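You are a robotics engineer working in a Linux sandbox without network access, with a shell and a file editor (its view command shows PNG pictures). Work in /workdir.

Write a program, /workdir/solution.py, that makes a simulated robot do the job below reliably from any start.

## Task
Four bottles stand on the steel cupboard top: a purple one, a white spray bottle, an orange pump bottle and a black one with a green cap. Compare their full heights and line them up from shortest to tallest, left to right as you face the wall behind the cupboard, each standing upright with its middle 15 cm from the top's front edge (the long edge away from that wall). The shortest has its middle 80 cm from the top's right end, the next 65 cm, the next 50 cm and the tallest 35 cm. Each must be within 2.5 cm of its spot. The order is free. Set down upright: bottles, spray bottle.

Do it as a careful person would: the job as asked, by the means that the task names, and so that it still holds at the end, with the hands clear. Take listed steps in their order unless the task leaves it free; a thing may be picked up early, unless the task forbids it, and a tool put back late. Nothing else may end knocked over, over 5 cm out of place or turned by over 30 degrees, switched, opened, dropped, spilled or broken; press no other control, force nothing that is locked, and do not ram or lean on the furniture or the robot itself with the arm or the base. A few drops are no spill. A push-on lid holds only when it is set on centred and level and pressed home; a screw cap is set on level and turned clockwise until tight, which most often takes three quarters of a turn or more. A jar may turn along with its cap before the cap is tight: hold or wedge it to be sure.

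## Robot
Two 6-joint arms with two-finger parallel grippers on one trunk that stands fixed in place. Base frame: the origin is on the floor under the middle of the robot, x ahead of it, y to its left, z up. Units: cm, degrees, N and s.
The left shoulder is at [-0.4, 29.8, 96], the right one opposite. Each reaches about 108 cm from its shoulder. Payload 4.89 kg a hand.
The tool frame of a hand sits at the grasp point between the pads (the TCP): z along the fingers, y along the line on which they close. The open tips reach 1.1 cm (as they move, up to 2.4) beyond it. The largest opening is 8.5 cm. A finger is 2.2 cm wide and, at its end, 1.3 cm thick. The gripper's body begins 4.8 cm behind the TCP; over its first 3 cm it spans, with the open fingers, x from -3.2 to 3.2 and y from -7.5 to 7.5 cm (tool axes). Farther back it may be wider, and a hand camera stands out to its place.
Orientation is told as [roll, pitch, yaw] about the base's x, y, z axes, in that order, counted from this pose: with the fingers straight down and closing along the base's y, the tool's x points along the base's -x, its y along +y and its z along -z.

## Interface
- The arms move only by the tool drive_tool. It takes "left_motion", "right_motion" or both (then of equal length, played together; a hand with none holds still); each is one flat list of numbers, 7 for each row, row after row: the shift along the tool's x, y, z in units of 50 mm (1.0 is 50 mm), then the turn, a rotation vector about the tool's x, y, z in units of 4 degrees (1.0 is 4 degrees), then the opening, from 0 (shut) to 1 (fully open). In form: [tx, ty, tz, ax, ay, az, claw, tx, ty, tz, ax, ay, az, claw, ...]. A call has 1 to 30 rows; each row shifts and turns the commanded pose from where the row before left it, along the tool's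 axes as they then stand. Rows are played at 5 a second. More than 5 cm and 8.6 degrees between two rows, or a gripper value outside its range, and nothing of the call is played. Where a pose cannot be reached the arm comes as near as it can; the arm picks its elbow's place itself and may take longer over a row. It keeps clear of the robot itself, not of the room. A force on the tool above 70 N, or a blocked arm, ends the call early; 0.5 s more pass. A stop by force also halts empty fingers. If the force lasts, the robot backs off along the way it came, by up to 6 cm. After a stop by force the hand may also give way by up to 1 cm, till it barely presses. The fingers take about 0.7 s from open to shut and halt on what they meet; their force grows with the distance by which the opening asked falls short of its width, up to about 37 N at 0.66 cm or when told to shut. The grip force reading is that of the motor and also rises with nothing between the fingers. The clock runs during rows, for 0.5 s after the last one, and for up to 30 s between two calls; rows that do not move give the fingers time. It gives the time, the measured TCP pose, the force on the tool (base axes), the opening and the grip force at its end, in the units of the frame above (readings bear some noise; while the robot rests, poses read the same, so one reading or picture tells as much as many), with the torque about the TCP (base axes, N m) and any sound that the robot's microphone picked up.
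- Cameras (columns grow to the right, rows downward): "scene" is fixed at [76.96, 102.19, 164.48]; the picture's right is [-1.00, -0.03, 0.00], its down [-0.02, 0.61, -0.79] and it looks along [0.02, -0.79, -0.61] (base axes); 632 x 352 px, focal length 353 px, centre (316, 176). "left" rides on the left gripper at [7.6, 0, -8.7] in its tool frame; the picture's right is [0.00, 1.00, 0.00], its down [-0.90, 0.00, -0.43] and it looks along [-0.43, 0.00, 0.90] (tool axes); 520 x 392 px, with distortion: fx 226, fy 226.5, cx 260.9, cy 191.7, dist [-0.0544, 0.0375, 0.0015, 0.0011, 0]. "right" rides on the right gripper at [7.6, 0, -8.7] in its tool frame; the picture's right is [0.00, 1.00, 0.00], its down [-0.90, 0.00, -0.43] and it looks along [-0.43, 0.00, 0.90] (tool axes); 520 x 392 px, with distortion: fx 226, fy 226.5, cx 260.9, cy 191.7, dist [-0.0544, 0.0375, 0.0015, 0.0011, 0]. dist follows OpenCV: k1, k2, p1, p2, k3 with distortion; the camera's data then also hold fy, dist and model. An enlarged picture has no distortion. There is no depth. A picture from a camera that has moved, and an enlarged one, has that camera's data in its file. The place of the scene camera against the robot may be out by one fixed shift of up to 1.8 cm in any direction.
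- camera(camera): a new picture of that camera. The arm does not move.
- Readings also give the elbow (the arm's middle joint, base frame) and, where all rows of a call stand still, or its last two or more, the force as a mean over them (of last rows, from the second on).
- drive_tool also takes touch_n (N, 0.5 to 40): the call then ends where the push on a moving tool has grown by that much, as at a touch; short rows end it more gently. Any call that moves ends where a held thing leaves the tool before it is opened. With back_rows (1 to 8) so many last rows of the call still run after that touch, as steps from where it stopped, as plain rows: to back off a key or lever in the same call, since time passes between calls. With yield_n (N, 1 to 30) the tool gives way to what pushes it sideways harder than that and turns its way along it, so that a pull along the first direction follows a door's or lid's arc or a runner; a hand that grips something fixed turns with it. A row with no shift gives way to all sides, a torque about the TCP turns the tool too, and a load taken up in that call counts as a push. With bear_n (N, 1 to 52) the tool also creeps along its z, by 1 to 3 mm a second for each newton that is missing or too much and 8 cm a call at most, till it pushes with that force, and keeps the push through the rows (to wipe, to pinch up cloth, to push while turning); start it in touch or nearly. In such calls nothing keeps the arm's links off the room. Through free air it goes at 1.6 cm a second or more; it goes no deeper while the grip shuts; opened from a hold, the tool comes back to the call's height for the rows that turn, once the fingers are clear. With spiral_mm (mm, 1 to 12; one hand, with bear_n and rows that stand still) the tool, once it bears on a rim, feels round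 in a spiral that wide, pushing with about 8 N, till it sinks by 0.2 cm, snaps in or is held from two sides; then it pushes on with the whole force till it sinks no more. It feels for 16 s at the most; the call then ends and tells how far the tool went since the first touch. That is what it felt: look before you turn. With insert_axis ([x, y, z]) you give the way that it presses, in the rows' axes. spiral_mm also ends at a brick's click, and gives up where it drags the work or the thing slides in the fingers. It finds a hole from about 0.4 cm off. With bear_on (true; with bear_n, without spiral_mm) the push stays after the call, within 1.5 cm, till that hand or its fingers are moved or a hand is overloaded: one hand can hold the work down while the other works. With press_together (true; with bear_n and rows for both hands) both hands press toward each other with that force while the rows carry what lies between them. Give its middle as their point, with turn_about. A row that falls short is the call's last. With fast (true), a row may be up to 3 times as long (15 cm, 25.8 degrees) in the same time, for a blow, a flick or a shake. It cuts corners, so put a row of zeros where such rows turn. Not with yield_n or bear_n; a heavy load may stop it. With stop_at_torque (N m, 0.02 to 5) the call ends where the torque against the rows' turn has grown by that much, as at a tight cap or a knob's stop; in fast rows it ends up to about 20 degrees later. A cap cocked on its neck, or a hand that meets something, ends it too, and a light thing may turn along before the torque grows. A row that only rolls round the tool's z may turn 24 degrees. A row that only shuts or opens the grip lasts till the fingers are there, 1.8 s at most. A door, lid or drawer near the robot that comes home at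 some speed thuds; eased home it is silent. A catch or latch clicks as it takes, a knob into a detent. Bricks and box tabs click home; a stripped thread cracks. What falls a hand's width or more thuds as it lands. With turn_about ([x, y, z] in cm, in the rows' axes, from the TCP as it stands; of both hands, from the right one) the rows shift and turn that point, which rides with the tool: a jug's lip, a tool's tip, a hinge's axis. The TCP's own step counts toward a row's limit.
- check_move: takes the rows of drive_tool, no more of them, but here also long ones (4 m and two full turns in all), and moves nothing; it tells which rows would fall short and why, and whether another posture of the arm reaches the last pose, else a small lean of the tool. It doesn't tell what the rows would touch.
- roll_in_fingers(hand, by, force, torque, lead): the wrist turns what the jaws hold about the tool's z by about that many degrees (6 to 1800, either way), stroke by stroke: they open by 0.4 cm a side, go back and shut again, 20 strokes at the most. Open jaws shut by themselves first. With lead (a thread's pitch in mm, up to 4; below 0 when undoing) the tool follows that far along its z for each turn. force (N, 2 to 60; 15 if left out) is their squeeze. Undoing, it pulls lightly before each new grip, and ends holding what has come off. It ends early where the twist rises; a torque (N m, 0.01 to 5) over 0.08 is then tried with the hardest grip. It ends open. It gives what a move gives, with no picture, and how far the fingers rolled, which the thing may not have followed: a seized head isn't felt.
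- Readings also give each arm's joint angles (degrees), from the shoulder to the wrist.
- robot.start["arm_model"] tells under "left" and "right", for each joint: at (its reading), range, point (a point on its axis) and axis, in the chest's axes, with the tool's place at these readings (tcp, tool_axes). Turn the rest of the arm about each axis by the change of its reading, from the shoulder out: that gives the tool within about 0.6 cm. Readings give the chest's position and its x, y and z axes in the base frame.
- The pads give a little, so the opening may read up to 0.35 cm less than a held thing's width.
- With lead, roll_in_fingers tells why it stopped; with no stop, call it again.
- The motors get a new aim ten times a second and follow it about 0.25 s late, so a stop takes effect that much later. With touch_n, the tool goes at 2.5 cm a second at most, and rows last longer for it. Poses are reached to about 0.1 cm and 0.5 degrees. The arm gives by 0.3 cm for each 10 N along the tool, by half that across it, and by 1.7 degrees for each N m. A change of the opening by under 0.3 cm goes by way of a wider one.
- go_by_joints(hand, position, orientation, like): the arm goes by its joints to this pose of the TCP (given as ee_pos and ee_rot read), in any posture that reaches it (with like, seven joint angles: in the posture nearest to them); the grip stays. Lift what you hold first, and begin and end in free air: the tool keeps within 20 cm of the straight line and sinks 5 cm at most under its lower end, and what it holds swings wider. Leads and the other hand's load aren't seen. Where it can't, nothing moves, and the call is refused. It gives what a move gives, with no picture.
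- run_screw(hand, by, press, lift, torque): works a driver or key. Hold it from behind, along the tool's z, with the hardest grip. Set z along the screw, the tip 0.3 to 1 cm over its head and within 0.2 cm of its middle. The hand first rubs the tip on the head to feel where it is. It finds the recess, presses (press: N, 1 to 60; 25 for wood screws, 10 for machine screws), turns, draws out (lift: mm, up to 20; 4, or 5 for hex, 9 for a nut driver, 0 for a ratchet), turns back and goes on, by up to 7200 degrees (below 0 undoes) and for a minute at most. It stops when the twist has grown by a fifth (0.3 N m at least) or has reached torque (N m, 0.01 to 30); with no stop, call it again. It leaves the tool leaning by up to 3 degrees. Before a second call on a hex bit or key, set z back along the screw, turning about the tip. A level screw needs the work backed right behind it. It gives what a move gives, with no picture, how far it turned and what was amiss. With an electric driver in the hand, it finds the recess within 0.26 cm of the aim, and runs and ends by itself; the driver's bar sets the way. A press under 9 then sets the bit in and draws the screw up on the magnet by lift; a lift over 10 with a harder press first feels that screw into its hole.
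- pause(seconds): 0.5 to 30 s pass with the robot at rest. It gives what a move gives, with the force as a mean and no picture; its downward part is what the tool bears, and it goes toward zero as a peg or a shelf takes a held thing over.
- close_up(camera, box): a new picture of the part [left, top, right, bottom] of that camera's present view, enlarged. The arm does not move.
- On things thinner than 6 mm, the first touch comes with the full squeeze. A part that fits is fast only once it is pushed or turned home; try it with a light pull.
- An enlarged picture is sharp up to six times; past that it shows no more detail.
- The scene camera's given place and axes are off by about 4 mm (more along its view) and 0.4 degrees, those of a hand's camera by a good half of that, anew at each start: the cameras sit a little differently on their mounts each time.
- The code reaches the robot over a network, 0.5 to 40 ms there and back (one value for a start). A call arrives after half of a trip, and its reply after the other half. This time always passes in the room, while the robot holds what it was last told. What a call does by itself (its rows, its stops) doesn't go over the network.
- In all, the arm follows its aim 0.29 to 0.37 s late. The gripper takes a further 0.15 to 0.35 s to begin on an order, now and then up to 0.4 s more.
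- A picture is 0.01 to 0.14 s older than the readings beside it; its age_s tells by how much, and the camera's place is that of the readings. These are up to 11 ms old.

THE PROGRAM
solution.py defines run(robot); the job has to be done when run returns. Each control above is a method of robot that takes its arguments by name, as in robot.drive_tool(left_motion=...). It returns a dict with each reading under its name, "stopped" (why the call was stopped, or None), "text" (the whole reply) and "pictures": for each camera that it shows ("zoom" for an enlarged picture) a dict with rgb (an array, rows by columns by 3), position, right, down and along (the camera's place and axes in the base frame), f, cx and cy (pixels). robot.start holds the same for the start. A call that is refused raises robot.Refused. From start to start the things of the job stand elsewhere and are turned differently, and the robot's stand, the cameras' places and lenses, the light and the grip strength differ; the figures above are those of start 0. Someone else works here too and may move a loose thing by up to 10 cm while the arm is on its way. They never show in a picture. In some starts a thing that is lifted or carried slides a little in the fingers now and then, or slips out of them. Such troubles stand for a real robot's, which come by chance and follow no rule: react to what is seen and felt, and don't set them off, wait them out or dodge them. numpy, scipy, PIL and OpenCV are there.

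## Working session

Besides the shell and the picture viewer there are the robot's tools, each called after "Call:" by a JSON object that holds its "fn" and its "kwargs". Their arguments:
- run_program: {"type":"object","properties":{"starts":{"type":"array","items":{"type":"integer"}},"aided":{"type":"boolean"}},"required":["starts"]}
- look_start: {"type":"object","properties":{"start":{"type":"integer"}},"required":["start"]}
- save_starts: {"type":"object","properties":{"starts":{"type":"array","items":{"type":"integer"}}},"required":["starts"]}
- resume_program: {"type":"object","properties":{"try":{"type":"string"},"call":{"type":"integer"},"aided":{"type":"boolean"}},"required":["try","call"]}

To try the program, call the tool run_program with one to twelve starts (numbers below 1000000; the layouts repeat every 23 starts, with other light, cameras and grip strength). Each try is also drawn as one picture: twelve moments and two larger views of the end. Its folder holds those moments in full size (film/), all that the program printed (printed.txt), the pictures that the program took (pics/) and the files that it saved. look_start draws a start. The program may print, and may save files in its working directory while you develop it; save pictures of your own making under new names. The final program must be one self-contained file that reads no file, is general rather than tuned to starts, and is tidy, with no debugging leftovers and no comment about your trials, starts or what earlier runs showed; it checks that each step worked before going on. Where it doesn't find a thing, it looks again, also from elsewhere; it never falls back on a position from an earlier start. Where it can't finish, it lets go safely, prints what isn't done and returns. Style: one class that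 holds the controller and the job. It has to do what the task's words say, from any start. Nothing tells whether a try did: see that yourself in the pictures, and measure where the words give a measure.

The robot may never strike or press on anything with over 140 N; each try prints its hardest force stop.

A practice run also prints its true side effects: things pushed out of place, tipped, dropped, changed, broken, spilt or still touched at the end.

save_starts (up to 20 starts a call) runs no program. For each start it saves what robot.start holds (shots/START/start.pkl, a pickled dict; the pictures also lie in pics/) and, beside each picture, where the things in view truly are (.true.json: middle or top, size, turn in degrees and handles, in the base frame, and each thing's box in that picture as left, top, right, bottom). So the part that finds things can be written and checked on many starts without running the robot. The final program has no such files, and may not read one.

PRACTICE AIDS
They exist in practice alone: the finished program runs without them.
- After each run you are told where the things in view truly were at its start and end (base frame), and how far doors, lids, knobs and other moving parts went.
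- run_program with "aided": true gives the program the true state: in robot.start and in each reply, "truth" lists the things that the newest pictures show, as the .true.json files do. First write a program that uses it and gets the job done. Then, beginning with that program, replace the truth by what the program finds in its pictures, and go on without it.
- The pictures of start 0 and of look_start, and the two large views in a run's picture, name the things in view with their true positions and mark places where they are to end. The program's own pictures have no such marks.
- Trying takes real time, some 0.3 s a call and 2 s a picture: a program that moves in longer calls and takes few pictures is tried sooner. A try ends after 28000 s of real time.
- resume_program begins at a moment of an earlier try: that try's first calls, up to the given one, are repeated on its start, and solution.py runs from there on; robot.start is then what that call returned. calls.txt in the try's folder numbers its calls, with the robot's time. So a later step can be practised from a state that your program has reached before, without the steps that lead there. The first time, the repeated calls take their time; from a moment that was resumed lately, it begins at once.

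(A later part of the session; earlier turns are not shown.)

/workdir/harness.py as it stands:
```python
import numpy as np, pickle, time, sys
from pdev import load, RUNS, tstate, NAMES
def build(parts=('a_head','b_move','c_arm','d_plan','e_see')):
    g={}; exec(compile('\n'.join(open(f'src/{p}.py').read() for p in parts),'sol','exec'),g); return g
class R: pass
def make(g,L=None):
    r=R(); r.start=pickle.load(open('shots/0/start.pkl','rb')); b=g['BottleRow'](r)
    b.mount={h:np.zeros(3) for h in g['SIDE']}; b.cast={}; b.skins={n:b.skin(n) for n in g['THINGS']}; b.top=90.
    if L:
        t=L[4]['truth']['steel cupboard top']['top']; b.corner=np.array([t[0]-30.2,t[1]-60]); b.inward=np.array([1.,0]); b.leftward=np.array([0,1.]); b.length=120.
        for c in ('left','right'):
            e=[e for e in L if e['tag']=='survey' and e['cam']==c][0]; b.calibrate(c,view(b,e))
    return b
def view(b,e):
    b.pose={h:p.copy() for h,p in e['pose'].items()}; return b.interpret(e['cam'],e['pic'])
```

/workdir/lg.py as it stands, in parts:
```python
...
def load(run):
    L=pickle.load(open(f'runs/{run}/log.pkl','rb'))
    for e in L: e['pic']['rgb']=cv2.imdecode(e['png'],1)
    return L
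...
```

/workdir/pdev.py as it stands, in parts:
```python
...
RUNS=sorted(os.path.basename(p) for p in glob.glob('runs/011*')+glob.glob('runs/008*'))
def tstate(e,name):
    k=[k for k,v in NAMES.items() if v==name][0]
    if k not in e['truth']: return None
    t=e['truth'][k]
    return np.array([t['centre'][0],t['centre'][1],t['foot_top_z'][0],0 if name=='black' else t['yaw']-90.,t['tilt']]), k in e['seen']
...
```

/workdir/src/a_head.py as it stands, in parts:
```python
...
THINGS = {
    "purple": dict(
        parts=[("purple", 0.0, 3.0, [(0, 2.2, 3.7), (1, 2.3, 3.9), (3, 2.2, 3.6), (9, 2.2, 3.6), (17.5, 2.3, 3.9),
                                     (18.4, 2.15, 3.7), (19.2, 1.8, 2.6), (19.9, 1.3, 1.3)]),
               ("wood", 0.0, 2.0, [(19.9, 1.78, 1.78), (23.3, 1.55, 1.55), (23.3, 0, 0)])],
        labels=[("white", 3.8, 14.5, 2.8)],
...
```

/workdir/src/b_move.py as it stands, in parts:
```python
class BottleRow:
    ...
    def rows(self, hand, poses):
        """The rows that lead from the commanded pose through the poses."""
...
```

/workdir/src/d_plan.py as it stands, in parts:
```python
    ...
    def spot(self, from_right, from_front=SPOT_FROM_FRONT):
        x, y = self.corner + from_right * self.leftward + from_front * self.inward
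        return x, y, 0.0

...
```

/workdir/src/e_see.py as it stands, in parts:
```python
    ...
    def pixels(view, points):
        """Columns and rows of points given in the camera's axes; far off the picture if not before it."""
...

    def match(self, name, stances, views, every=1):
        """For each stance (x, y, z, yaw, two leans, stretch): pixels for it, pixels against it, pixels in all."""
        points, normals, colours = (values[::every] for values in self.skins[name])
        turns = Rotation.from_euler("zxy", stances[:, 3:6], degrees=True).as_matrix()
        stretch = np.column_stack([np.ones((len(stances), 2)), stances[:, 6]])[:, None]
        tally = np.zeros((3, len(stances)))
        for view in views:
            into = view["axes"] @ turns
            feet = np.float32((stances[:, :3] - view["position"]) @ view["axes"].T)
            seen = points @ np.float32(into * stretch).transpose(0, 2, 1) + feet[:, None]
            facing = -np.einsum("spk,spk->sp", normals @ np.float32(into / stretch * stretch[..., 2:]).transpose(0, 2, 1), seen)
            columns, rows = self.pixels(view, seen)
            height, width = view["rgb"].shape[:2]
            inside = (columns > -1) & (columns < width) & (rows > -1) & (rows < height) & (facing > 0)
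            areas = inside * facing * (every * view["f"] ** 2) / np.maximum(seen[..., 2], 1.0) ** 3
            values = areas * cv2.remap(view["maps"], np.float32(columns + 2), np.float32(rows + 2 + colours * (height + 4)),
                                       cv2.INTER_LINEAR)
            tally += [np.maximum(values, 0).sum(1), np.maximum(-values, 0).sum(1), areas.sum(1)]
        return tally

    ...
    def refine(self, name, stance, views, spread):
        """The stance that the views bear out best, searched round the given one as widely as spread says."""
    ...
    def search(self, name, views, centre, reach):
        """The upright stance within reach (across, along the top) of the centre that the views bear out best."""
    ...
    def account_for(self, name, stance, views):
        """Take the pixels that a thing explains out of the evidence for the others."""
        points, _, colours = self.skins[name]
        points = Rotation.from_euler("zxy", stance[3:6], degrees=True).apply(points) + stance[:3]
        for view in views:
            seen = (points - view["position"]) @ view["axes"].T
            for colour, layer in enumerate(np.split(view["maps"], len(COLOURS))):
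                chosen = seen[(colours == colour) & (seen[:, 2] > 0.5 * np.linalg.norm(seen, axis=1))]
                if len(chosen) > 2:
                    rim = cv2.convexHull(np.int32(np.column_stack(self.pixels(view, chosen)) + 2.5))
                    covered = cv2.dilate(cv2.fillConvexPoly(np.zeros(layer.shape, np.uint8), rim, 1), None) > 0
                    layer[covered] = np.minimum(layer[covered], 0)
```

```bash
cd /workdir && python - <<'E'
s=open('src/e_see.py').read()
s=s.replace('''    def match(self, name, stances, views, every=1):
        """For each stance (x, y, z, yaw, two leans, stretch): pixels for it, pixels against it, pixels in all."""
        points, normals, colours = (values[::every] for values in self.skins[name])
        turns = Rotation.from_euler("zxy", stances[:, 3:6], degrees=True).as_matrix()
        stretch = np.column_stack([np.ones((len(stances), 2)), stances[:, 6]])[:, None]
        tally = np.zeros((3, len(stances)))
        for view in views:
            into = view["axes"] @ turns
            feet = np.float32((stances[:, :3] - view["position"]) @ view["axes"].T)
            seen = points @ np.float32(into * stretch).transpose(0, 2, 1) + feet[:, None]
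            facing = -np.einsum("spk,spk->sp", normals @ np.float32(into / stretch * stretch[..., 2:]).transpose(0, 2, 1), seen)
''','''    def posed(self, name, stances, view, every=1):
        """The skin's points and normals in the camera's axes, at each stance."""
        points, normals, _ = self.skins[name]
        turns = view["axes"] @ Rotation.from_euler("zxy", stances[:, 3:6], degrees=True).as_matrix()
        pivot = min(THINGS[name].get("grips", {0: 0.0}).values())
        feet = (stances[:, :3] + [0.0, 0.0, pivot] - view["position"]) @ view["axes"].T - pivot * turns[..., 2]
        stretch = np.column_stack([np.ones((len(stances), 2)), stances[:, 6]])[:, None]
        return (points[::every] @ np.float32(turns * stretch).transpose(0, 2, 1) + np.float32(feet[:, None]),
                normals[::every] @ np.float32(turns / stretch * stretch[..., 2:]).transpose(0, 2, 1))

    def match(self, name, stances, views, every=1):
        """For each stance: the pixels that speak for it, those that speak against it, and all that it covers."""
        colours, tally = self.skins[name][2][::every], np.zeros((3, len(stances)))
        for view in views:
            seen, normals = self.posed(name, stances, view, every)
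            facing = -np.einsum("spk,spk->sp", normals, seen)
''')
s=s.replace('''        points, _, colours = self.skins[name]
        points = Rotation.from_euler("zxy", stance[3:6], degrees=True).apply(points) + stance[:3]
        for view in views:
            seen = (points - view["position"]) @ view["axes"].T
''','''        colours = self.skins[name][2]
        for view in views:
            seen = self.posed(name, stance[None], view)[0][0]
''')
open('src/e_see.py','w').write(s)
E
cat > t_hand.py <<'E'
from harness import *
import collections,glob,os
np.set_printoptions(suppress=True,precision=2,linewidth=170)
g=build(); E=collections.defaultdict(list)
for r in [r for r in RUNS if r[:3]=='011'][int(sys.argv[1])::2]:
    L=load(r); b=make(g,L)
    for i,e in enumerate(L):
        tag,_,n=e['tag'].partition(':')
        if tag not in('shut','carry','landed','down'): continue
        t=tstate(e,n)[0]; p=e['pose'][e['cam']]
        V=[view(b,e)]
        if tag=='shut': dyaw=t[3]-p[4]
        s0=np.array([p[0],p[1],p[2]-g['THINGS'][n]['grips'][int(round(p[3]))],p[4]+dyaw,0,0,1])
        s=b.refine(n,s0,V,(.3,.3,.8,0 if n=='black' else 3,3,3,0)); pro,con,tot=b.match(n,s[None],V)[:,0]
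        row=[*(s[:2]-p[:2]),s[2]-t[2],np.hypot(*s[4:6])-t[4],pro/tot,con/tot]
        if abs(t[2]-s0[2])>.5 or t[4]>3 or abs(row[2])>.5 or row[3]>4: print(r,i,e['tag'],'true slide %.1f tilt'%(s0[2]-t[2]),t[4],'gap',e['gap'][e['cam']],'fit slide %.1f'%(s0[2]-s[2]),s[4:6],np.array(row))
        else: E[n,tag].append(row)
for k in sorted(E):
    a=np.array(E[k]); print(k,len(a),'mean',a.mean(0),'sd',a.std(0)[:4],'minpro %.2f maxcon %.2f'%(a[:,4].min(),a[:,5].max()))
E
export OMP_NUM_THREADS=1; time (python t_hand.py 0 > /tmp/o0 2>&1 & python t_hand.py 1 > /tmp/o1 2>&1; wait); cat /tmp/o0 /tmp/o1 | cut -c1-170
```

```text
011_start11 17 carry:pump true slide 0.0 tilt 0.0 gap 7.73 fit slide -0.0 [0.44 7.36] [ 0.26 -0.02  0.03  7.38  0.52  0.1 ]
011_start11 34 shut:spray true slide 0.0 tilt 1.0 gap 3.04 fit slide 0.5 [-6.48 -6.68] [ 0.09 -0.38 -0.49  8.31  0.71  0.03]
011_start11 35 carry:spray true slide 0.2 tilt 1.0 gap 3.04 fit slide 0.7 [-5.45 -5.55] [ 0.17 -0.29 -0.48  6.78  0.69  0.03]
011_start11 36 carry:spray true slide 0.2 tilt 1.0 gap 3.04 fit slide 1.3 [-11.91 -12.54] [ 0.1  -0.71 -1.15 16.29  0.61  0.03]
011_start11 37 carry:spray true slide 0.2 tilt 1.0 gap 3.04 fit slide 2.1 [-15.48 -21.35] [-0.08 -0.75 -1.91 25.38  0.5   0.04]
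011_start11 39 carry:spray true slide 0.1 tilt 1.0 gap 3.04 fit slide 1.1 [-11.25 -15.02] [ 0.05 -0.58 -1.   17.77  0.59  0.03]
011_start11 40 down:spray true slide 0.0 tilt 1.0 gap 3.04 fit slide 0.9 [-18.06 -11.68] [-0.24 -0.28 -0.83 20.51  0.71  0.02]
011_start11 75 carry:black true slide 0.2 tilt 1.0 gap 3.1 fit slide 0.7 [0.65 0.52] [ 0.37 -0.2  -0.51 -0.16  0.45  0.02]
011_start11 80 carry:black true slide 0.0 tilt 0.0 gap 3.1 fit slide 0.6 [0.5  0.02] [ 0.3  -0.13 -0.56  0.5   0.46  0.04]
011_start11 81 carry:black true slide 0.1 tilt 1.0 gap 3.1 fit slide 0.6 [0.45 0.62] [ 0.32 -0.26 -0.51 -0.24  0.47  0.02]
011_start13 14 carry:pump true slide 0.0 tilt 0.0 gap 7.74 fit slide 0.1 [-6.85 -2.74] [ 0.72 -0.22 -0.06  7.38  0.4   0.09]
011_start13 18 down:pump true slide -0.1 tilt 0.0 gap 7.74 fit slide 0.2 [6.7  4.55] [ 1.01 -0.59 -0.3   8.09  0.42  0.13]
011_start13 48 shut:spray true slide 0.0 tilt 1.0 gap 3.05 fit slide 0.7 [-3.35 -6.56] [-0.22 -0.47 -0.66  6.36  0.72  0.04]
011_start13 49 carry:spray true slide 0.2 tilt 1.0 gap 3.05 fit slide 0.7 [-3.47 -5.2 ] [ 0.02 -0.49 -0.49  5.25  0.73  0.04]
011_start13 50 carry:spray true slide 0.1 tilt 1.0 gap 3.05 fit slide 0.4 [-3.44 -3.79] [ 0.13 -0.51 -0.31  4.12  0.73  0.05]
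011_start13 55 carry:spray true slide 0.1 tilt 1.0 gap 3.05 fit slide 0.9 [-4.11 -4.65] [-0.25 -0.19 -0.78  5.21  0.69  0.05]
011_start13 57 carry:spray true slide 0.1 tilt 1.0 gap 3.05 fit slide 1.1 [-7.52  3.84] [-0.62 -0.3  -0.95  7.45  0.64  0.06]
011_start13 58 carry:spray true slide 0.0 tilt 1.0 gap 3.05 fit slide 0.5 [-4.52 -5.  ] [-0.07 -0.13 -0.49  5.74  0.69  0.05]
011_start13 59 carry:spray true slide 0.2 tilt 1.0 gap 3.05 fit slide 1.8 [-16.54 -21.61] [ 0.24 -0.22 -1.61 26.21  0.49  0.07]
011_start13 61 carry:spray true slide 0.3 tilt 1.0 gap 3.05 fit slide 1.2 [-5.46 -7.52] [ 0.11 -0.08 -0.89  8.29  0.62  0.06]
011_start13 62 down:spray true slide 0.1 tilt 1.0 gap 3.05 fit slide 1.1 [-6.16 -7.93] [-0.06 -0.2  -1.04  9.04  0.62  0.06]
011_start13 74 shut:black true slide 0.0 tilt 0.0 gap 3.03 fit slide 0.7 [-0.1   1.02] [ 0.58 -0.2  -0.7   1.03  0.47  0.02]
011_start13 75 carry:black true slide 0.0 tilt 0.0 gap 3.03 fit slide 0.7 [-0.01  0.44] [ 0.56 -0.17 -0.7   0.44  0.47  0.02]
011_start13 77 carry:black true slide 0.2 tilt 0.0 gap 3.03 fit slide 0.8 [-0.09  0.54] [ 0.46 -0.38 -0.6   0.55  0.46  0.02]
011_start13 78 carry:black true slide 0.1 tilt 0.0 gap 3.03 fit slide 0.8 [-0.04  0.27] [ 0.44 -0.2  -0.66  0.27  0.47  0.02]
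011_start13 79 carry:black true slide 0.0 tilt 0.0 gap 3.03 fit slide 0.6 [-0.01  0.5 ] [ 0.28 -0.5  -0.64  0.5   0.47  0.02]
011_start13 81 carry:black true slide 0.1 tilt 0.0 gap 3.03 fit slide 0.7 [-0.16  0.08] [ 0.29 -0.35 -0.6   0.18  0.46  0.02]
011_start13 82 carry:black true slide 0.0 tilt 0.0 gap 3.03 fit slide 0.6 [0.05 0.17] [ 0.36 -0.4  -0.59  0.18  0.47  0.02]
011_start13 83 carry:black true slide 0.3 tilt 0.0 gap 3.03 fit slide 0.9 [0.04 0.04] [ 0.17 -0.41 -0.63  0.05  0.47  0.03]
011_start13 85 carry:black true slide 0.0 tilt 0.0 gap 3.03 fit slide 0.6 [-0.01 -0.02] [ 0.34 -0.19 -0.6   0.02  0.47  0.02]
011_start13 86 down:black true slide 0.1 tilt 0.0 gap 3.03 fit slide 0.7 [-0.19  0.95] [ 0.61 -0.16 -0.63  0.97  0.47  0.02]
011_start15 14 carry:pump true slide -0.0 tilt 0.0 gap 7.65 fit slide 0.0 [-0.14  6.13] [ 0.4   0.03 -0.05  6.13  0.43  0.16]
011_start15 36 carry:spray true slide 0.1 tilt 1.0 gap 3.08 fit slide 0.8 [1.22 2.  ] [-0.28  0.14 -0.71  1.34  0.78  0.01]
011_start2 21 carry:pump true slide -0.0 tilt 0.0 gap 7.35 fit slide -0.0 [-3.45  6.63] [ 0.14  0.11 -0.01  7.47  0.68  0.03]
011_start2 39 carry:spray true slide 2.9 tilt 0.0 gap 3.23 fit slide 3.0 [-1.25 -5.69] [ 0.64 -0.44 -0.13  5.83  0.7   0.04]
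011_start2 43 landed:spray true slide 2.8 tilt 0.0 gap 3.23 fit slide 3.5 [-1.81 -3.88] [ 0.08 -0.41 -0.7   4.28  0.7   0.04]
011_start2 47 shut:spray true slide 0.0 tilt 1.0 gap 3.1 fit slide 0.8 [-2.6  -4.42] [-0.28 -0.22 -0.78  4.13  0.67  0.03]
011_start2 50 carry:spray true slide 0.1 tilt 1.0 gap 3.1 fit slide 0.8 [-3.85 -4.31] [ 0.03 -0.27 -0.7   4.78  0.65  0.04]
011_start2 51 carry:spray true slide 0.2 tilt 1.0 gap 3.1 fit slide 2.3 [-10.63  -4.04] [-0.84 -0.36 -2.08 10.37  0.52  0.07]
011_start2 54 carry:spray true slide 0.1 tilt 1.0 gap 3.1 fit slide 0.7 [0.81 1.03] [-0.51 -0.22 -0.63  0.31  0.64  0.06]
011_start5 36 carry:pump true slide 0.2 tilt 0.0 gap 7.7 fit slide 0.3 [-2.78  3.24] [ 0.91 -0.38 -0.13  4.27  0.52  0.16]
011_start5 52 carry:spray true slide 1.1 tilt 3.0 gap 2.95 fit slide 1.8 [-1.53  2.42] [-0.45  0.21 -0.75 -0.13  0.45  0.18]
011_start5 56 landed:spray true slide 1.1 tilt 3.0 gap 2.95 fit slide 1.9 [-0.34  3.91] [-0.54  0.02 -0.82  0.93  0.45  0.18]
011_start5 60 shut:spray true slide 0.0 tilt 1.0 gap 3.08 fit slide 0.7 [ 4.03 -2.14] [-0.04  0.34 -0.7   3.56  0.45  0.17]
011_start5 63 carry:spray true slide 0.1 tilt 1.0 gap 3.08 fit slide 0.7 [0.43 0.18] [-0.33  0.   -0.63 -0.53  0.46  0.18]
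011_start5 76 shut:black true slide -0.0 tilt 0.0 gap 3.09 fit slide 0.6 [-1.27  0.64] [ 0.44  0.2  -0.57  1.42  0.47  0.01]
011_start5 77 carry:black true slide 0.1 tilt 0.0 gap 3.09 fit slide 0.6 [-1.   0.1] [ 0.41  0.22 -0.51  1.01  0.47  0.02]
011_start5 78 carry:black true slide 3.5 tilt 0.0 gap 3.09 fit slide 3.8 [-0.27 -0.54] [ 0.26 -0.34 -0.28  0.6   0.48  0.02]
011_start5 82 shut:black true slide -0.0 tilt 0.0 gap 3.1 fit slide 0.6 [-0.76  1.02] [ 0.48  0.06 -0.6   1.27  0.47  0.02]
011_start5 83 carry:black true slide 0.1 tilt 0.0 gap 3.1 fit slide 0.6 [-0.56  0.44] [ 0.46  0.04 -0.51  0.71  0.47  0.02]
011_start5 84 carry:black true slide 0.1 tilt 0.0 gap 3.1 fit slide 0.7 [-0.03  0.6 ] [ 0.45 -0.05 -0.6   0.6   0.47  0.02]
011_start5 85 carry:black true slide -0.0 tilt 1.0 gap 3.1 fit slide 0.6 [-0.46  0.55] [ 0.27 -0.17 -0.56 -0.28  0.46  0.02]
011_start7 13 shut:pump true slide 0.0 tilt 0.0 gap 7.73 fit slide 0.1 [2.47 3.63] [ 0.08 -0.33 -0.05  4.39  0.57  0.04]
011_start7 73 carry:spray true slide 0.2 tilt 1.0 gap 3.02 fit slide 0.7 [-1.18 -1.17] [-0.45 -0.05 -0.52  0.66  0.8   0.02]
011_start7 74 carry:spray true slide 0.2 tilt 1.0 gap 3.02 fit slide 0.7 [-1.12 -2.03] [-0.7   0.02 -0.53  1.31  0.8   0.01]
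011_start7 77 carry:spray true slide 0.1 tilt 1.0 gap 3.02 fit slide 0.7 [-0.87 -2.12] [-0.6  -0.18 -0.55  1.3   0.76  0.03]
011_start7 78 down:spray true slide 0.2 tilt 1.0 gap 3.02 fit slide 1.1 [-1.05 -2.03] [-0.74 -0.19 -0.9   1.28  0.76  0.02]
011_start7 92 carry:spray true slide 0.0 tilt 1.0 gap 3.07 fit slide 0.6 [-1.13 -1.38] [-0.19 -0.26 -0.61  0.79  0.8   0.01]
011_start7 94 carry:spray true slide 0.1 tilt 1.0 gap 3.07 fit slide 0.7 [-1.91 -1.53] [-0.49 -0.03 -0.6   1.45  0.8   0.01]
011_start7 100 carry:spray true slide 0.0 tilt 1.0 gap 3.07 fit slide 0.6 [-3.45 -2.87] [-0.43 -0.14 -0.62  3.49  0.74  0.02]
011_start7 102 carry:spray true slide 0.0 tilt 1.0 gap 3.07 fit slide 0.7 [-3.62 -5.2 ] [-0.1  -0.24 -0.72  5.34  0.61  0.04]
011_start7 103 down:spray true slide 0.0 tilt 0.0 gap 3.07 fit slide 0.9 [-1.1  -1.32] [-0.29 -0.25 -0.9   1.72  0.69  0.04]
('black', 'carry') 28 mean [ 0.16 -0.02 -0.19  0.68  0.48  0.02] sd [0.12 0.15 0.19 0.61] minpro 0.40 maxcon 0.06
('black', 'down') 5 mean [ 0.19  0.08 -0.2   1.1   0.47  0.02] sd [0.13 0.13 0.14 0.58] minpro 0.39 maxcon 0.05
('black', 'shut') 4 mean [ 0.15  0.02 -0.18  1.14  0.48  0.02] sd [0.14 0.08 0.18 0.2 ] minpro 0.41 maxcon 0.04
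('pump', 'carry') 29 mean [ 0.2  -0.07  0.05  2.48  0.54  0.09] sd [0.16 0.15 0.06 0.96] minpro 0.38 maxcon 0.18
('pump', 'down') 5 mean [ 0.36 -0.1  -0.01  2.25  0.46  0.11] sd [0.3  0.1  0.09 0.91] minpro 0.24 maxcon 0.22
('pump', 'shut') 5 mean [ 0.31  0.   -0.    2.55  0.43  0.13] sd [0.11 0.15 0.05 1.05] minpro 0.37 maxcon 0.16
('purple', 'carry') 32 mean [-0.18  0.01 -0.05  0.91  0.92  0.01] sd [0.1  0.14 0.04 0.4 ] minpro 0.79 maxcon 0.01
('purple', 'down') 6 mean [-0.21  0.01 -0.06  0.96  0.92  0.01] sd [0.17 0.11 0.03 0.57] minpro 0.89 maxcon 0.01
('purple', 'shut') 6 mean [-0.2  -0.01 -0.08  1.04  0.92  0.01] sd [0.08 0.1  0.03 0.37] minpro 0.86 maxcon 0.01
('spray', 'carry') 13 mean [-0.11 -0.12 -0.35  1.66  0.74  0.04] sd [0.18 0.16 0.09 0.95] minpro 0.44 maxcon 0.17
('spray', 'down') 3 mean [-0.22  0.01 -0.46  0.51  0.63  0.1 ] sd [0.14 0.13 0.03 0.25] minpro 0.44 maxcon 0.21
('spray', 'shut') 5 mean [-0.05 -0.05 -0.37  1.41  0.7   0.06] sd [0.16 0.2  0.05 1.42] minpro 0.41 maxcon 0.20
011_start12 33 shut:spray true slide -0.0 tilt 1.0 gap 3.04 fit slide 0.7 [-2.96 -3.89] [-0.27 -0.32 -0.7   3.88  0.76  0.02]
011_start12 38 carry:spray true slide 0.1 tilt 1.0 gap 3.04 fit slide 0.1 [-5.01  9.13] [-0.45 -0.34 -0.    9.42  0.75  0.04]
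011_start12 42 carry:spray true slide 0.1 tilt 1.0 gap 3.04 fit slide 1.7 [ 5.44 11.59] [-1.25  0.09 -1.6  11.8   0.79  0.04]
011_start12 45 down:spray true slide 0.0 tilt 1.0 gap 3.04 fit slide 0.6 [1.71 0.96] [-0.1  -0.15 -0.56  0.96  0.86  0.01]
011_start12 78 carry:black true slide 0.1 tilt 0.0 gap 3.1 fit slide 0.7 [0.69 0.61] [ 0.37  0.32 -0.61  0.92  0.48  0.02]
011_start12 80 carry:black true slide 0.1 tilt 0.0 gap 3.1 fit slide 0.8 [0.46 0.37] [ 0.29  0.46 -0.73  0.59  0.48  0.03]
011_start14 13 shut:spray true slide 0.0 tilt 1.0 gap 3.08 fit slide 1.4 [-14.64 -16.22] [ 2.36 -0.67 -1.35 20.85  0.45  0.09]
011_start14 14 carry:spray true slide 0.2 tilt 1.0 gap 3.08 fit slide 2.1 [-11.99 -25.39] [ 0.43 -0.86 -1.91 27.08  0.45  0.09]
011_start14 15 carry:spray true slide 0.1 tilt 1.0 gap 3.08 fit slide 5.0 [-11.95  -6.27] [ 0.19 -1.29 -4.88 12.49  0.17  0.23]
011_start14 16 carry:spray true slide 0.1 tilt 1.0 gap 3.08 fit slide 1.3 [-23.44 -26.12] [ 7.03 -2.55 -1.23 34.1   0.34  0.22]
011_start14 18 carry:spray true slide 0.1 tilt 1.0 gap 3.08 fit slide 0.6 [0.56 1.59] [-0.32  0.08 -0.52  0.68  0.25  0.38]
011_start14 19 down:spray true slide 0.1 tilt 1.0 gap 3.08 fit slide 0.7 [0.79 0.77] [-0.47  0.06 -0.67  0.11  0.23  0.41]
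011_start14 49 shut:black true slide 0.0 tilt 0.0 gap 3.06 fit slide 0.7 [-0.17  1.39] [ 0.57 -0.   -0.68  1.41  0.47  0.02]
011_start14 50 carry:black true slide 0.0 tilt 0.0 gap 3.06 fit slide 0.7 [-0.53  0.64] [ 0.56  0.14 -0.68  0.83  0.48  0.02]
011_start14 51 carry:black true slide 0.1 tilt 0.0 gap 3.06 fit slide 0.7 [-0.57  0.7 ] [ 0.5   0.16 -0.63  0.91  0.48  0.02]
011_start14 53 carry:black true slide 0.0 tilt 0.0 gap 3.06 fit slide 0.6 [-0.24  0.76] [ 0.45 -0.09 -0.61  0.79  0.48  0.02]
011_start14 54 carry:black true slide 0.1 tilt 1.0 gap 3.06 fit slide 0.8 [0.4  0.72] [ 0.49 -0.32 -0.69 -0.18  0.47  0.02]
011_start14 55 carry:black true slide 0.0 tilt 1.0 gap 3.06 fit slide 0.7 [0.19 0.58] [ 0.34 -0.23 -0.64 -0.39  0.47  0.02]
011_start14 57 carry:black true slide -0.1 tilt 1.0 gap 3.06 fit slide 0.6 [0.2  0.26] [ 0.41 -0.23 -0.66 -0.67  0.46  0.02]
011_start14 76 carry:pump true slide 1.4 tilt 0.0 gap 7.65 fit slide 1.5 [1.13 1.11] [ 0.47  0.1  -0.1   1.59  0.39  0.21]
011_start14 79 landed:pump true slide 1.4 tilt 0.0 gap 7.65 fit slide 1.5 [0.4  2.27] [ 0.39  0.16 -0.15  2.31  0.37  0.25]
011_start14 82 carry:pump true slide 1.2 tilt 0.0 gap 7.66 fit slide 1.3 [-0.66 -1.9 ] [ 0.45  0.19 -0.13  2.01  0.4   0.23]
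011_start14 85 landed:pump true slide 1.3 tilt 0.0 gap 7.66 fit slide 1.4 [-0.64 -0.9 ] [ 0.55  0.1  -0.13  1.11  0.37  0.26]
011_start14 87 shut:pump true slide 0.0 tilt 0.0 gap 7.71 fit slide 0.2 [-2.71  5.84] [ 0.79  0.17 -0.21  6.43  0.27  0.33]
011_start14 93 carry:pump true slide 0.0 tilt 1.0 gap 7.71 fit slide 0.2 [24.   -7.88] [ 1.59  3.87 -0.18 24.26  0.35  0.19]
011_start14 97 carry:pump true slide 0.1 tilt 1.0 gap 7.71 fit slide 0.1 [ 2.6  -6.79] [ 0.58  0.23 -0.    6.27  0.38  0.35]
011_start14 98 carry:pump true slide 0.6 tilt 3.0 gap 7.7 fit slide 0.6 [-0.29  2.74] [ 0.25  0.05  0.04 -0.25  0.34  0.32]
011_start14 99 carry:pump true slide 0.6 tilt 3.0 gap 7.7 fit slide 0.5 [-1.7  1.3] [ 0.3  -0.29  0.08 -0.86  0.27  0.34]
011_start14 101 carry:pump true slide 1.0 tilt 4.0 gap 7.64 fit slide 1.4 [-2.75  6.9 ] [ 0.56  0.28 -0.35  3.43  0.34  0.32]
011_start14 102 down:pump true slide 1.0 tilt 4.0 gap 7.64 fit slide 1.1 [-1.76  5.14] [ 0.2   0.31 -0.07  1.43  0.35  0.32]
011_start16 21 down:pump true slide -0.0 tilt 0.0 gap 7.71 fit slide -0.0 [0.44 5.25] [ 0.34 -0.11  0.02  5.27  0.59  0.05]
011_start16 33 shut:spray true slide 0.0 tilt 0.0 gap 3.06 fit slide 0.2 [-4.01 -3.03] [ 0.26 -0.19 -0.16  5.03  0.77  0.02]
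011_start16 34 carry:spray true slide 1.2 tilt 3.0 gap 3.16 fit slide 1.1 [-1.38 -1.21] [ 0.25 -0.36  0.07 -1.17  0.77  0.02]
011_start16 37 landed:spray true slide 1.2 tilt 3.0 gap 3.16 fit slide 1.3 [-1.39 -2.8 ] [ 0.12 -0.24 -0.11  0.13  0.77  0.02]
011_start16 41 shut:spray true slide 0.1 tilt 2.0 gap 3.04 fit slide 0.1 [-3.48 -5.72] [-0.3  -0.4  -0.04  4.7   0.75  0.02]
011_start16 42 carry:spray true slide 0.1 tilt 2.0 gap 3.04 fit slide 0.1 [-3.89 -6.37] [-0.16 -0.36 -0.04  5.47  0.75  0.02]
011_start16 43 carry:spray true slide 0.1 tilt 1.0 gap 3.04 fit slide 0.7 [-2.82 -5.63] [-0.65 -0.12 -0.63  5.3   0.73  0.02]
011_start16 45 carry:spray true slide 0.2 tilt 1.0 gap 3.04 fit slide 0.8 [-2.   -4.15] [-0.68 -0.12 -0.57  3.6   0.76  0.01]
011_start16 47 carry:spray true slide 0.1 tilt 1.0 gap 3.04 fit slide 0.0 [-3.56 -4.36] [-0.09 -0.29  0.1   4.63  0.69  0.03]
011_start16 49 carry:spray true slide 0.1 tilt 1.0 gap 3.04 fit slide 0.1 [-3.42 -5.03] [-0.27 -0.39  0.06  5.08  0.74  0.01]
011_start16 51 carry:spray true slide 3.5 tilt 6.0 gap 3.04 fit slide 3.8 [-1.66  7.73] [ 2.82  0.13 -0.29  1.91  0.78  0.07]
011_start16 57 shut:spray true slide 0.0 tilt 0.0 gap 3.04 fit slide 0.6 [-2.82 -0.68] [-0.17  0.04 -0.59  2.91  0.76  0.01]
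011_start16 58 carry:spray true slide 0.0 tilt 0.0 gap 3.04 fit slide 0.6 [-4.1 -4.5] [-0.51  0.04 -0.58  6.09  0.7   0.01]
011_start16 59 carry:spray true slide 0.1 tilt 0.0 gap 3.04 fit slide 0.8 [-2.28 -2.08] [-0.24 -0.07 -0.67  3.09  0.67  0.01]
011_start16 61 carry:spray true slide -0.1 tilt 0.0 gap 3.04 fit slide 0.7 [-5.54 -3.69] [-0.2  -0.26 -0.77  6.66  0.7   0.01]
011_start16 62 down:spray true slide -0.0 tilt 0.0 gap 3.04 fit slide 0.8 [-5.4  -4.15] [-0.45 -0.07 -0.87  6.81  0.72  0.01]
011_start16 96 carry:black true slide 2.7 tilt 1.0 gap 2.97 fit slide 2.8 [0.93 0.04] [-0.08 -0.14 -0.07 -0.07  0.4   0.  ]
011_start16 99 landed:black true slide 2.6 tilt 1.0 gap 2.97 fit slide 2.7 [0.82 0.1 ] [ 0.03 -0.11 -0.1  -0.18  0.4   0.  ]
011_start3 15 carry:pump true slide 3.5 tilt 0.0 gap 7.48 fit slide 3.4 [-0.3   1.04] [-0.3   0.06  0.06  1.08  0.78  0.02]
011_start3 28 down:pump true slide 0.0 tilt 0.0 gap 7.32 fit slide 0.0 [-0.52  5.59] [-0.23  0.08 -0.02  5.62  0.62  0.02]
011_start3 42 carry:black true slide 3.5 tilt 0.0 gap 3.19 fit slide 3.7 [0.46 0.17] [ 0.42  0.81 -0.15  0.49  0.41  0.  ]
011_start3 49 carry:black true slide 3.5 tilt 0.0 gap 3.09 fit slide 3.7 [0.11 0.21] [ 0.68  0.1  -0.18  0.24  0.41  0.  ]
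011_start3 90 shut:spray true slide 0.0 tilt 1.0 gap 3.04 fit slide 1.0 [1.11 0.01] [-0.32  0.35 -0.97  0.11  0.35  0.17]
011_start3 91 carry:spray true slide 0.2 tilt 1.0 gap 3.04 fit slide 0.8 [ 4.57 -2.47] [ 0.26  0.24 -0.54  4.19  0.31  0.27]
011_start3 92 carry:spray true slide 3.8 tilt 8.0 gap 3.16 fit slide 4.4 [0.81 2.95] [ 1.44  0.36 -0.57 -4.94  0.26  0.43]
011_start3 98 shut:spray true slide 0.3 tilt 38.0 gap 0.01 fit slide 5.1 [ 24.69 -14.97] [10.44  6.66 -4.85 -9.13  0.55  0.13]
011_start3 99 carry:spray true slide 4.0 tilt 39.0 gap 0.01 fit slide 8.2 [ 6.97 20.03] [  2.74   2.75  -4.23 -17.79   0.45   0.19]
011_start6 13 shut:spray true slide 0.0 tilt 1.0 gap 3.05 fit slide 1.1 [  1.33 -10.34] [-0.12  0.14 -1.05  9.42  0.14  0.25]
011_start6 14 carry:spray true slide 0.1 tilt 1.0 gap 3.05 fit slide 1.5 [-3.7  -9.96] [-0.   -0.14 -1.33  9.63  0.14  0.26]
011_start6 16 carry:spray true slide 0.1 tilt 1.0 gap 3.05 fit slide 0.9 [ -1.62 -11.3 ] [-0.17 -0.14 -0.78 10.42  0.15  0.31]
011_start6 17 down:spray true slide 0.1 tilt 1.0 gap 3.05 fit slide 1.0 [ 4.64 -9.25] [-0.21  0.04 -0.95  9.35  0.14  0.34]
011_start6 69 carry:black true slide 0.1 tilt 0.0 gap 3.07 fit slide 0.7 [0.44 0.33] [ 0.24 -0.26 -0.58  0.55  0.41  0.04]
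011_start6 70 carry:black true slide 0.0 tilt 0.0 gap 3.07 fit slide 0.6 [0.68 0.12] [ 0.2  -0.31 -0.6   0.69  0.42  0.06]
011_start6 72 carry:black true slide -0.1 tilt 0.0 gap 3.07 fit slide 0.5 [0.4  0.61] [ 0.27 -0.23 -0.62  0.73  0.41  0.06]
011_start6 73 carry:black true slide -0.1 tilt 0.0 gap 3.07 fit slide 0.5 [-0.15  0.86] [ 0.39 -0.16 -0.6   0.87  0.41  0.07]
011_start6 74 carry:black true slide 0.0 tilt 0.0 gap 3.07 fit slide 0.6 [0.16 0.17] [ 0.17 -0.14 -0.6   0.23  0.41  0.04]
011_start8 14 carry:pump true slide 0.1 tilt 0.0 gap 7.75 fit slide 0.1 [1.77 3.84] [ 0.4  -0.02 -0.01  4.23  0.44  0.14]
011_start8 18 down:pump true slide 0.1 tilt 0.0 gap 7.75 fit slide 0.3 [1.77 3.73] [ 0.56 -0.11 -0.18  4.13  0.37  0.2 ]
011_start8 70 shut:spray true slide -0.0 tilt 1.0 gap 3.04 fit slide 1.0 [-7.17 -9.45] [-0.28 -0.28 -1.02 10.86  0.68  0.04]
011_start8 71 carry:spray true slide -0.0 tilt 1.0 gap 3.04 fit slide 0.8 [ -6.52 -10.36] [-0.15 -0.2  -0.84 11.24  0.68  0.04]
011_start8 72 carry:spray true slide -0.0 tilt 1.0 gap 3.04 fit slide 0.6 [ -7.85 -15.01] [ 0.09 -0.44 -0.64 15.94  0.64  0.04]
011_start8 73 carry:spray true slide -0.1 tilt 1.0 gap 3.04 fit slide 0.2 [-4.43 -6.24] [ 0.06 -0.41 -0.32  6.65  0.71  0.05]
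011_start8 75 carry:spray true slide -0.1 tilt 1.0 gap 3.04 fit slide 0.1 [-2.92 -4.36] [-0.07 -0.37 -0.19  4.25  0.73  0.04]
011_start8 76 carry:spray true slide -0.1 tilt 0.0 gap 3.04 fit slide 0.2 [-5.66 -7.16] [ 0.   -0.26 -0.31  9.13  0.74  0.03]
011_start8 77 carry:spray true slide -0.0 tilt 1.0 gap 3.04 fit slide 0.3 [-7.66 -8.65] [-0.13 -0.13 -0.3  10.56  0.6   0.07]
011_start8 79 carry:spray true slide -0.1 tilt 1.0 gap 3.04 fit slide 0.4 [-10.29  -0.06] [-0.47 -0.17 -0.56  9.29  0.43  0.11]
011_start8 80 carry:spray true slide -0.1 tilt 0.0 gap 3.04 fit slide 0.2 [-6.89 -6.64] [ 0.1  -0.04 -0.34  9.57  0.6   0.07]
011_start8 81 carry:spray true slide -0.1 tilt 0.0 gap 3.04 fit slide 1.8 [-21.98 -16.86] [ 0.5  -0.06 -1.9  27.7   0.43  0.07]
011_start8 83 carry:spray true slide -0.0 tilt 1.0 gap 3.04 fit slide 1.0 [-11.03 -13.36] [ 0.27 -0.38 -1.01 16.32  0.44  0.07]
011_start8 84 down:spray true slide -0.0 tilt 1.0 gap 3.04 fit slide 1.4 [-13.15 -21.06] [-0.2  -0.16 -1.46 23.83  0.44  0.07]
('black', 'carry') 26 mean [ 0.15  0.03 -0.19  0.67  0.5   0.02] sd [0.12 0.11 0.15 0.71] minpro 0.41 maxcon 0.04
('black', 'down') 6 mean [ 0.17  0.01 -0.21  0.84  0.49  0.02] sd [0.14 0.13 0.14 0.28] minpro 0.41 maxcon 0.03
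('black', 'shut') 8 mean [ 0.2   0.05 -0.15  1.14  0.51  0.01] sd [0.11 0.07 0.13 0.52] minpro 0.41 maxcon 0.03
('pump', 'carry') 28 mean [ 0.35 -0.04  0.01  2.32  0.52  0.12] sd [0.29 0.14 0.11 0.8 ] minpro 0.27 maxcon 0.45
('pump', 'down') 2 mean [ 0.21 -0.14 -0.02  2.22  0.66  0.03] sd [0.13 0.02 0.07 0.71] minpro 0.63 maxcon 0.03
('pump', 'shut') 8 mean [ 0.3  -0.05 -0.05  2.17  0.47  0.13] sd [0.33 0.15 0.14 1.06] minpro 0.23 maxcon 0.33
('purple', 'carry') 31 mean [ 0.01 -0.02 -0.09  0.61  0.92  0.02] sd [0.15 0.1  0.05 0.42] minpro 0.80 maxcon 0.08
('purple', 'down') 6 mean [-0.03  0.02 -0.11  0.71  0.93  0.01] sd [0.17 0.07 0.05 0.42] minpro 0.91 maxcon 0.02
('purple', 'shut') 6 mean [ 0.    0.02 -0.1   0.6   0.91  0.03] sd [0.1  0.07 0.04 0.55] minpro 0.82 maxcon 0.08
('spray', 'carry') 8 mean [-0.14 -0.29 -0.2   0.96  0.81  0.01] sd [0.26 0.17 0.18 0.94] minpro 0.74 maxcon 0.02
real	0m57.207s
user	1m51.838s
sys	0m0.794s
```

```bash
cd /workdir && cat > t_top.py <<'E'
from harness import *
np.set_printoptions(suppress=True,precision=2,linewidth=170)
g=build(); Z=[]
for r in RUNS[int(sys.argv[1])::2]:
    L=load(r); b=make(g,L); V=[view(b,e) for e in L[:6]]; z=[];h=[];err=[]
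    for n in g['BOTTLES']:
        s=b.search(n,V,b.spot(60,30),(28,58)); t=tstate(L[5],n)[0]; err+=[np.hypot(*(s[:2]-t[:2])),(s[3]+90)%180-90]
        z.append(b.refine(n,s,V,(.5,.5,1,0,0,0,0))[2]-90); h.append(b.refine(n,s,V,(.5,.5,0,0,0,0,.05))[6]); b.account_for(n,s,V)
    print(r,'z',np.array(z),'med %.2f'%np.median(z),'stretch',np.array(h),'err',np.round(err,1))
E
export OMP_NUM_THREADS=1; time (python t_top.py 0 > /tmp/o0 2>&1 & python t_top.py 1 > /tmp/o1 2>&1; wait); cat /tmp/o0 /tmp/o1 | cut -c1-170
cat > /tmp/a.py <<'E'
import sys; sys.path.insert(0,'/workdir')
from harness import *
import cv2
g=build(); rows=[]
for r in ('011_start3','011_start15','011_start13','008_start0'):
    L=load(r); b=make(g,L); ims=[]
    for e in L[:4]:
        v=view(b,e); X,Y=np.meshgrid(np.arange(95,35,-.25),np.arange(90,-30,-.25) if e['cam']=='left' else np.arange(30,-90,-.25),indexing='ij')
        P=(np.stack([X,Y,0*X+90],-1)-v['position'])@v['axes'].T; u,w=b.pixels(v,P)
        im=cv2.remap(v['rgb'][:,:,::-1].copy(),np.float32(u),np.float32(w),cv2.INTER_LINEAR); ims.append(np.clip(im*1.5,0,255).astype(np.uint8))
    rows.append(np.hstack(ims))
cv2.imwrite('v/c.png',np.vstack(rows))
E
python /tmp/a.py
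```

```text
008_start0 z [-0.35  0.18  0.27  0.01] med 0.09 stretch [0.98 0.99 1.01 1.  ] err [ 0.2 -3.1  0.4  0.   0.4  1.4  0.4  1.5]
008_start16 z [-0.75 -0.39 -0.3  -0.11] med -0.34 stretch [0.96 0.97 0.99 0.99] err [ 0.2 13.1  0.4  0.   0.3  1.2  0.2  1.7]
008_start2 z [0.08 0.24 0.19 0.31] med 0.21 stretch [1.   1.01 1.01 1.01] err [ 0.2 -1.5  0.3  0.   0.4  1.5  0.3  2. ]
008_start4 z [-0.03 -0.07  0.12  0.06] med 0.01 stretch [0.99 0.98 1.   1.  ] err [ 0.  -0.6  0.3  0.   0.5 -0.   0.2 -0.7]
011_start11 z [ 0.14 -0.5   0.23 -0.06] med 0.04 stretch [1.   0.97 1.   0.99] err [ 0.2 -2.1  0.2  0.   0.4  0.6  0.3  5. ]
011_start13 z [ 0.24 -0.05  0.4   0.25] med 0.24 stretch [1.   0.98 1.02 1.02] err [ 0.8  0.5  0.3  0.   1.  -2.   0.5 -1.7]
011_start15 z [-0.03  0.08  0.23  0.23] med 0.15 stretch [0.99 1.   1.01 1.01] err [ 0.2 -0.5  0.3  0.   0.4  2.4  0.3  2.2]
011_start2 z [0.07 0.24 0.2  0.32] med 0.22 stretch [1.   1.   1.01 1.01] err [ 0.2 -1.4  0.3  0.   0.4  0.8  0.4  1.3]
011_start5 z [-0.11 -0.07  0.1   0.01] med -0.03 stretch [0.99 0.98 1.   1.  ] err [ 0.2 -0.9  0.2  0.   0.5  5.1  0.2  1.8]
011_start7 z [0.04 0.24 0.3  0.25] med 0.24 stretch [0.99 1.   1.01 1.02] err [ 0.4 -2.3  0.2  0.   0.5 -2.   0.3 -0.3]
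008_start10 z [-0.22 -0.03  0.21  0.16] med 0.06 stretch [0.99 0.98 1.01 1.  ] err [ 0.2 -1.5  0.3  0.   0.6  2.   0.4  0.8]
008_start17 z [-0.17 -0.06  0.06  0.03] med -0.01 stretch [0.99 0.99 1.   1.  ] err [ 0.1 -1.5  0.3  0.   0.6  0.7  0.5 -1.4]
008_start20 z [-0.38 -0.33 -0.06 -0.14] med -0.24 stretch [0.98 0.97 1.   0.99] err [ 0.2  1.5  0.2  0.   0.6  0.1  0.3 -0.5]
008_start9 z [-0.   -0.1   0.01  0.05] med 0.00 stretch [1.   0.99 1.   0.99] err [ 0.1 -1.6  0.3  0.   0.5  2.1  0.4  3.8]
011_start12 z [-0.05  0.09  0.13  0.16] med 0.11 stretch [0.99 1.   1.   0.99] err [ 0.3 -0.6  0.3  0.   0.8 -2.7  0.5 -1.7]
011_start14 z [-0.15 -0.45 -0.13 -0.14] med -0.15 stretch [0.98 0.97 0.99 0.99] err [ 0.4 -0.7  0.2  0.   0.4  0.8  0.4  3.1]
011_start16 z [-0.71 -0.37 -0.29 -0.09] med -0.33 stretch [0.96 0.97 0.99 0.99] err [ 0.2 13.   0.4  0.   0.3  0.5  0.2  1.8]
011_start3 z [0.04 0.03 0.1  0.03] med 0.04 stretch [1.   0.99 1.   1.  ] err [0.1 0.1 0.  0.  0.4 1.3 0.1 2.2]
011_start6 z [ 0.07 -0.35  0.07  0.01] med 0.04 stretch [0.99 0.97 1.   1.  ] err [ 0.3 -1.4  0.3  0.   0.5  2.3  0.3 -1.4]
011_start8 z [-0.55 -0.42 -0.15 -0.09] med -0.29 stretch [0.98 0.97 0.99 0.99] err [ 0.2 -1.4  0.2  0.   0.4 -1.6  0.3 -0.8]
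real	2m26.830s
user	4m44.470s
sys	0m2.167s
```

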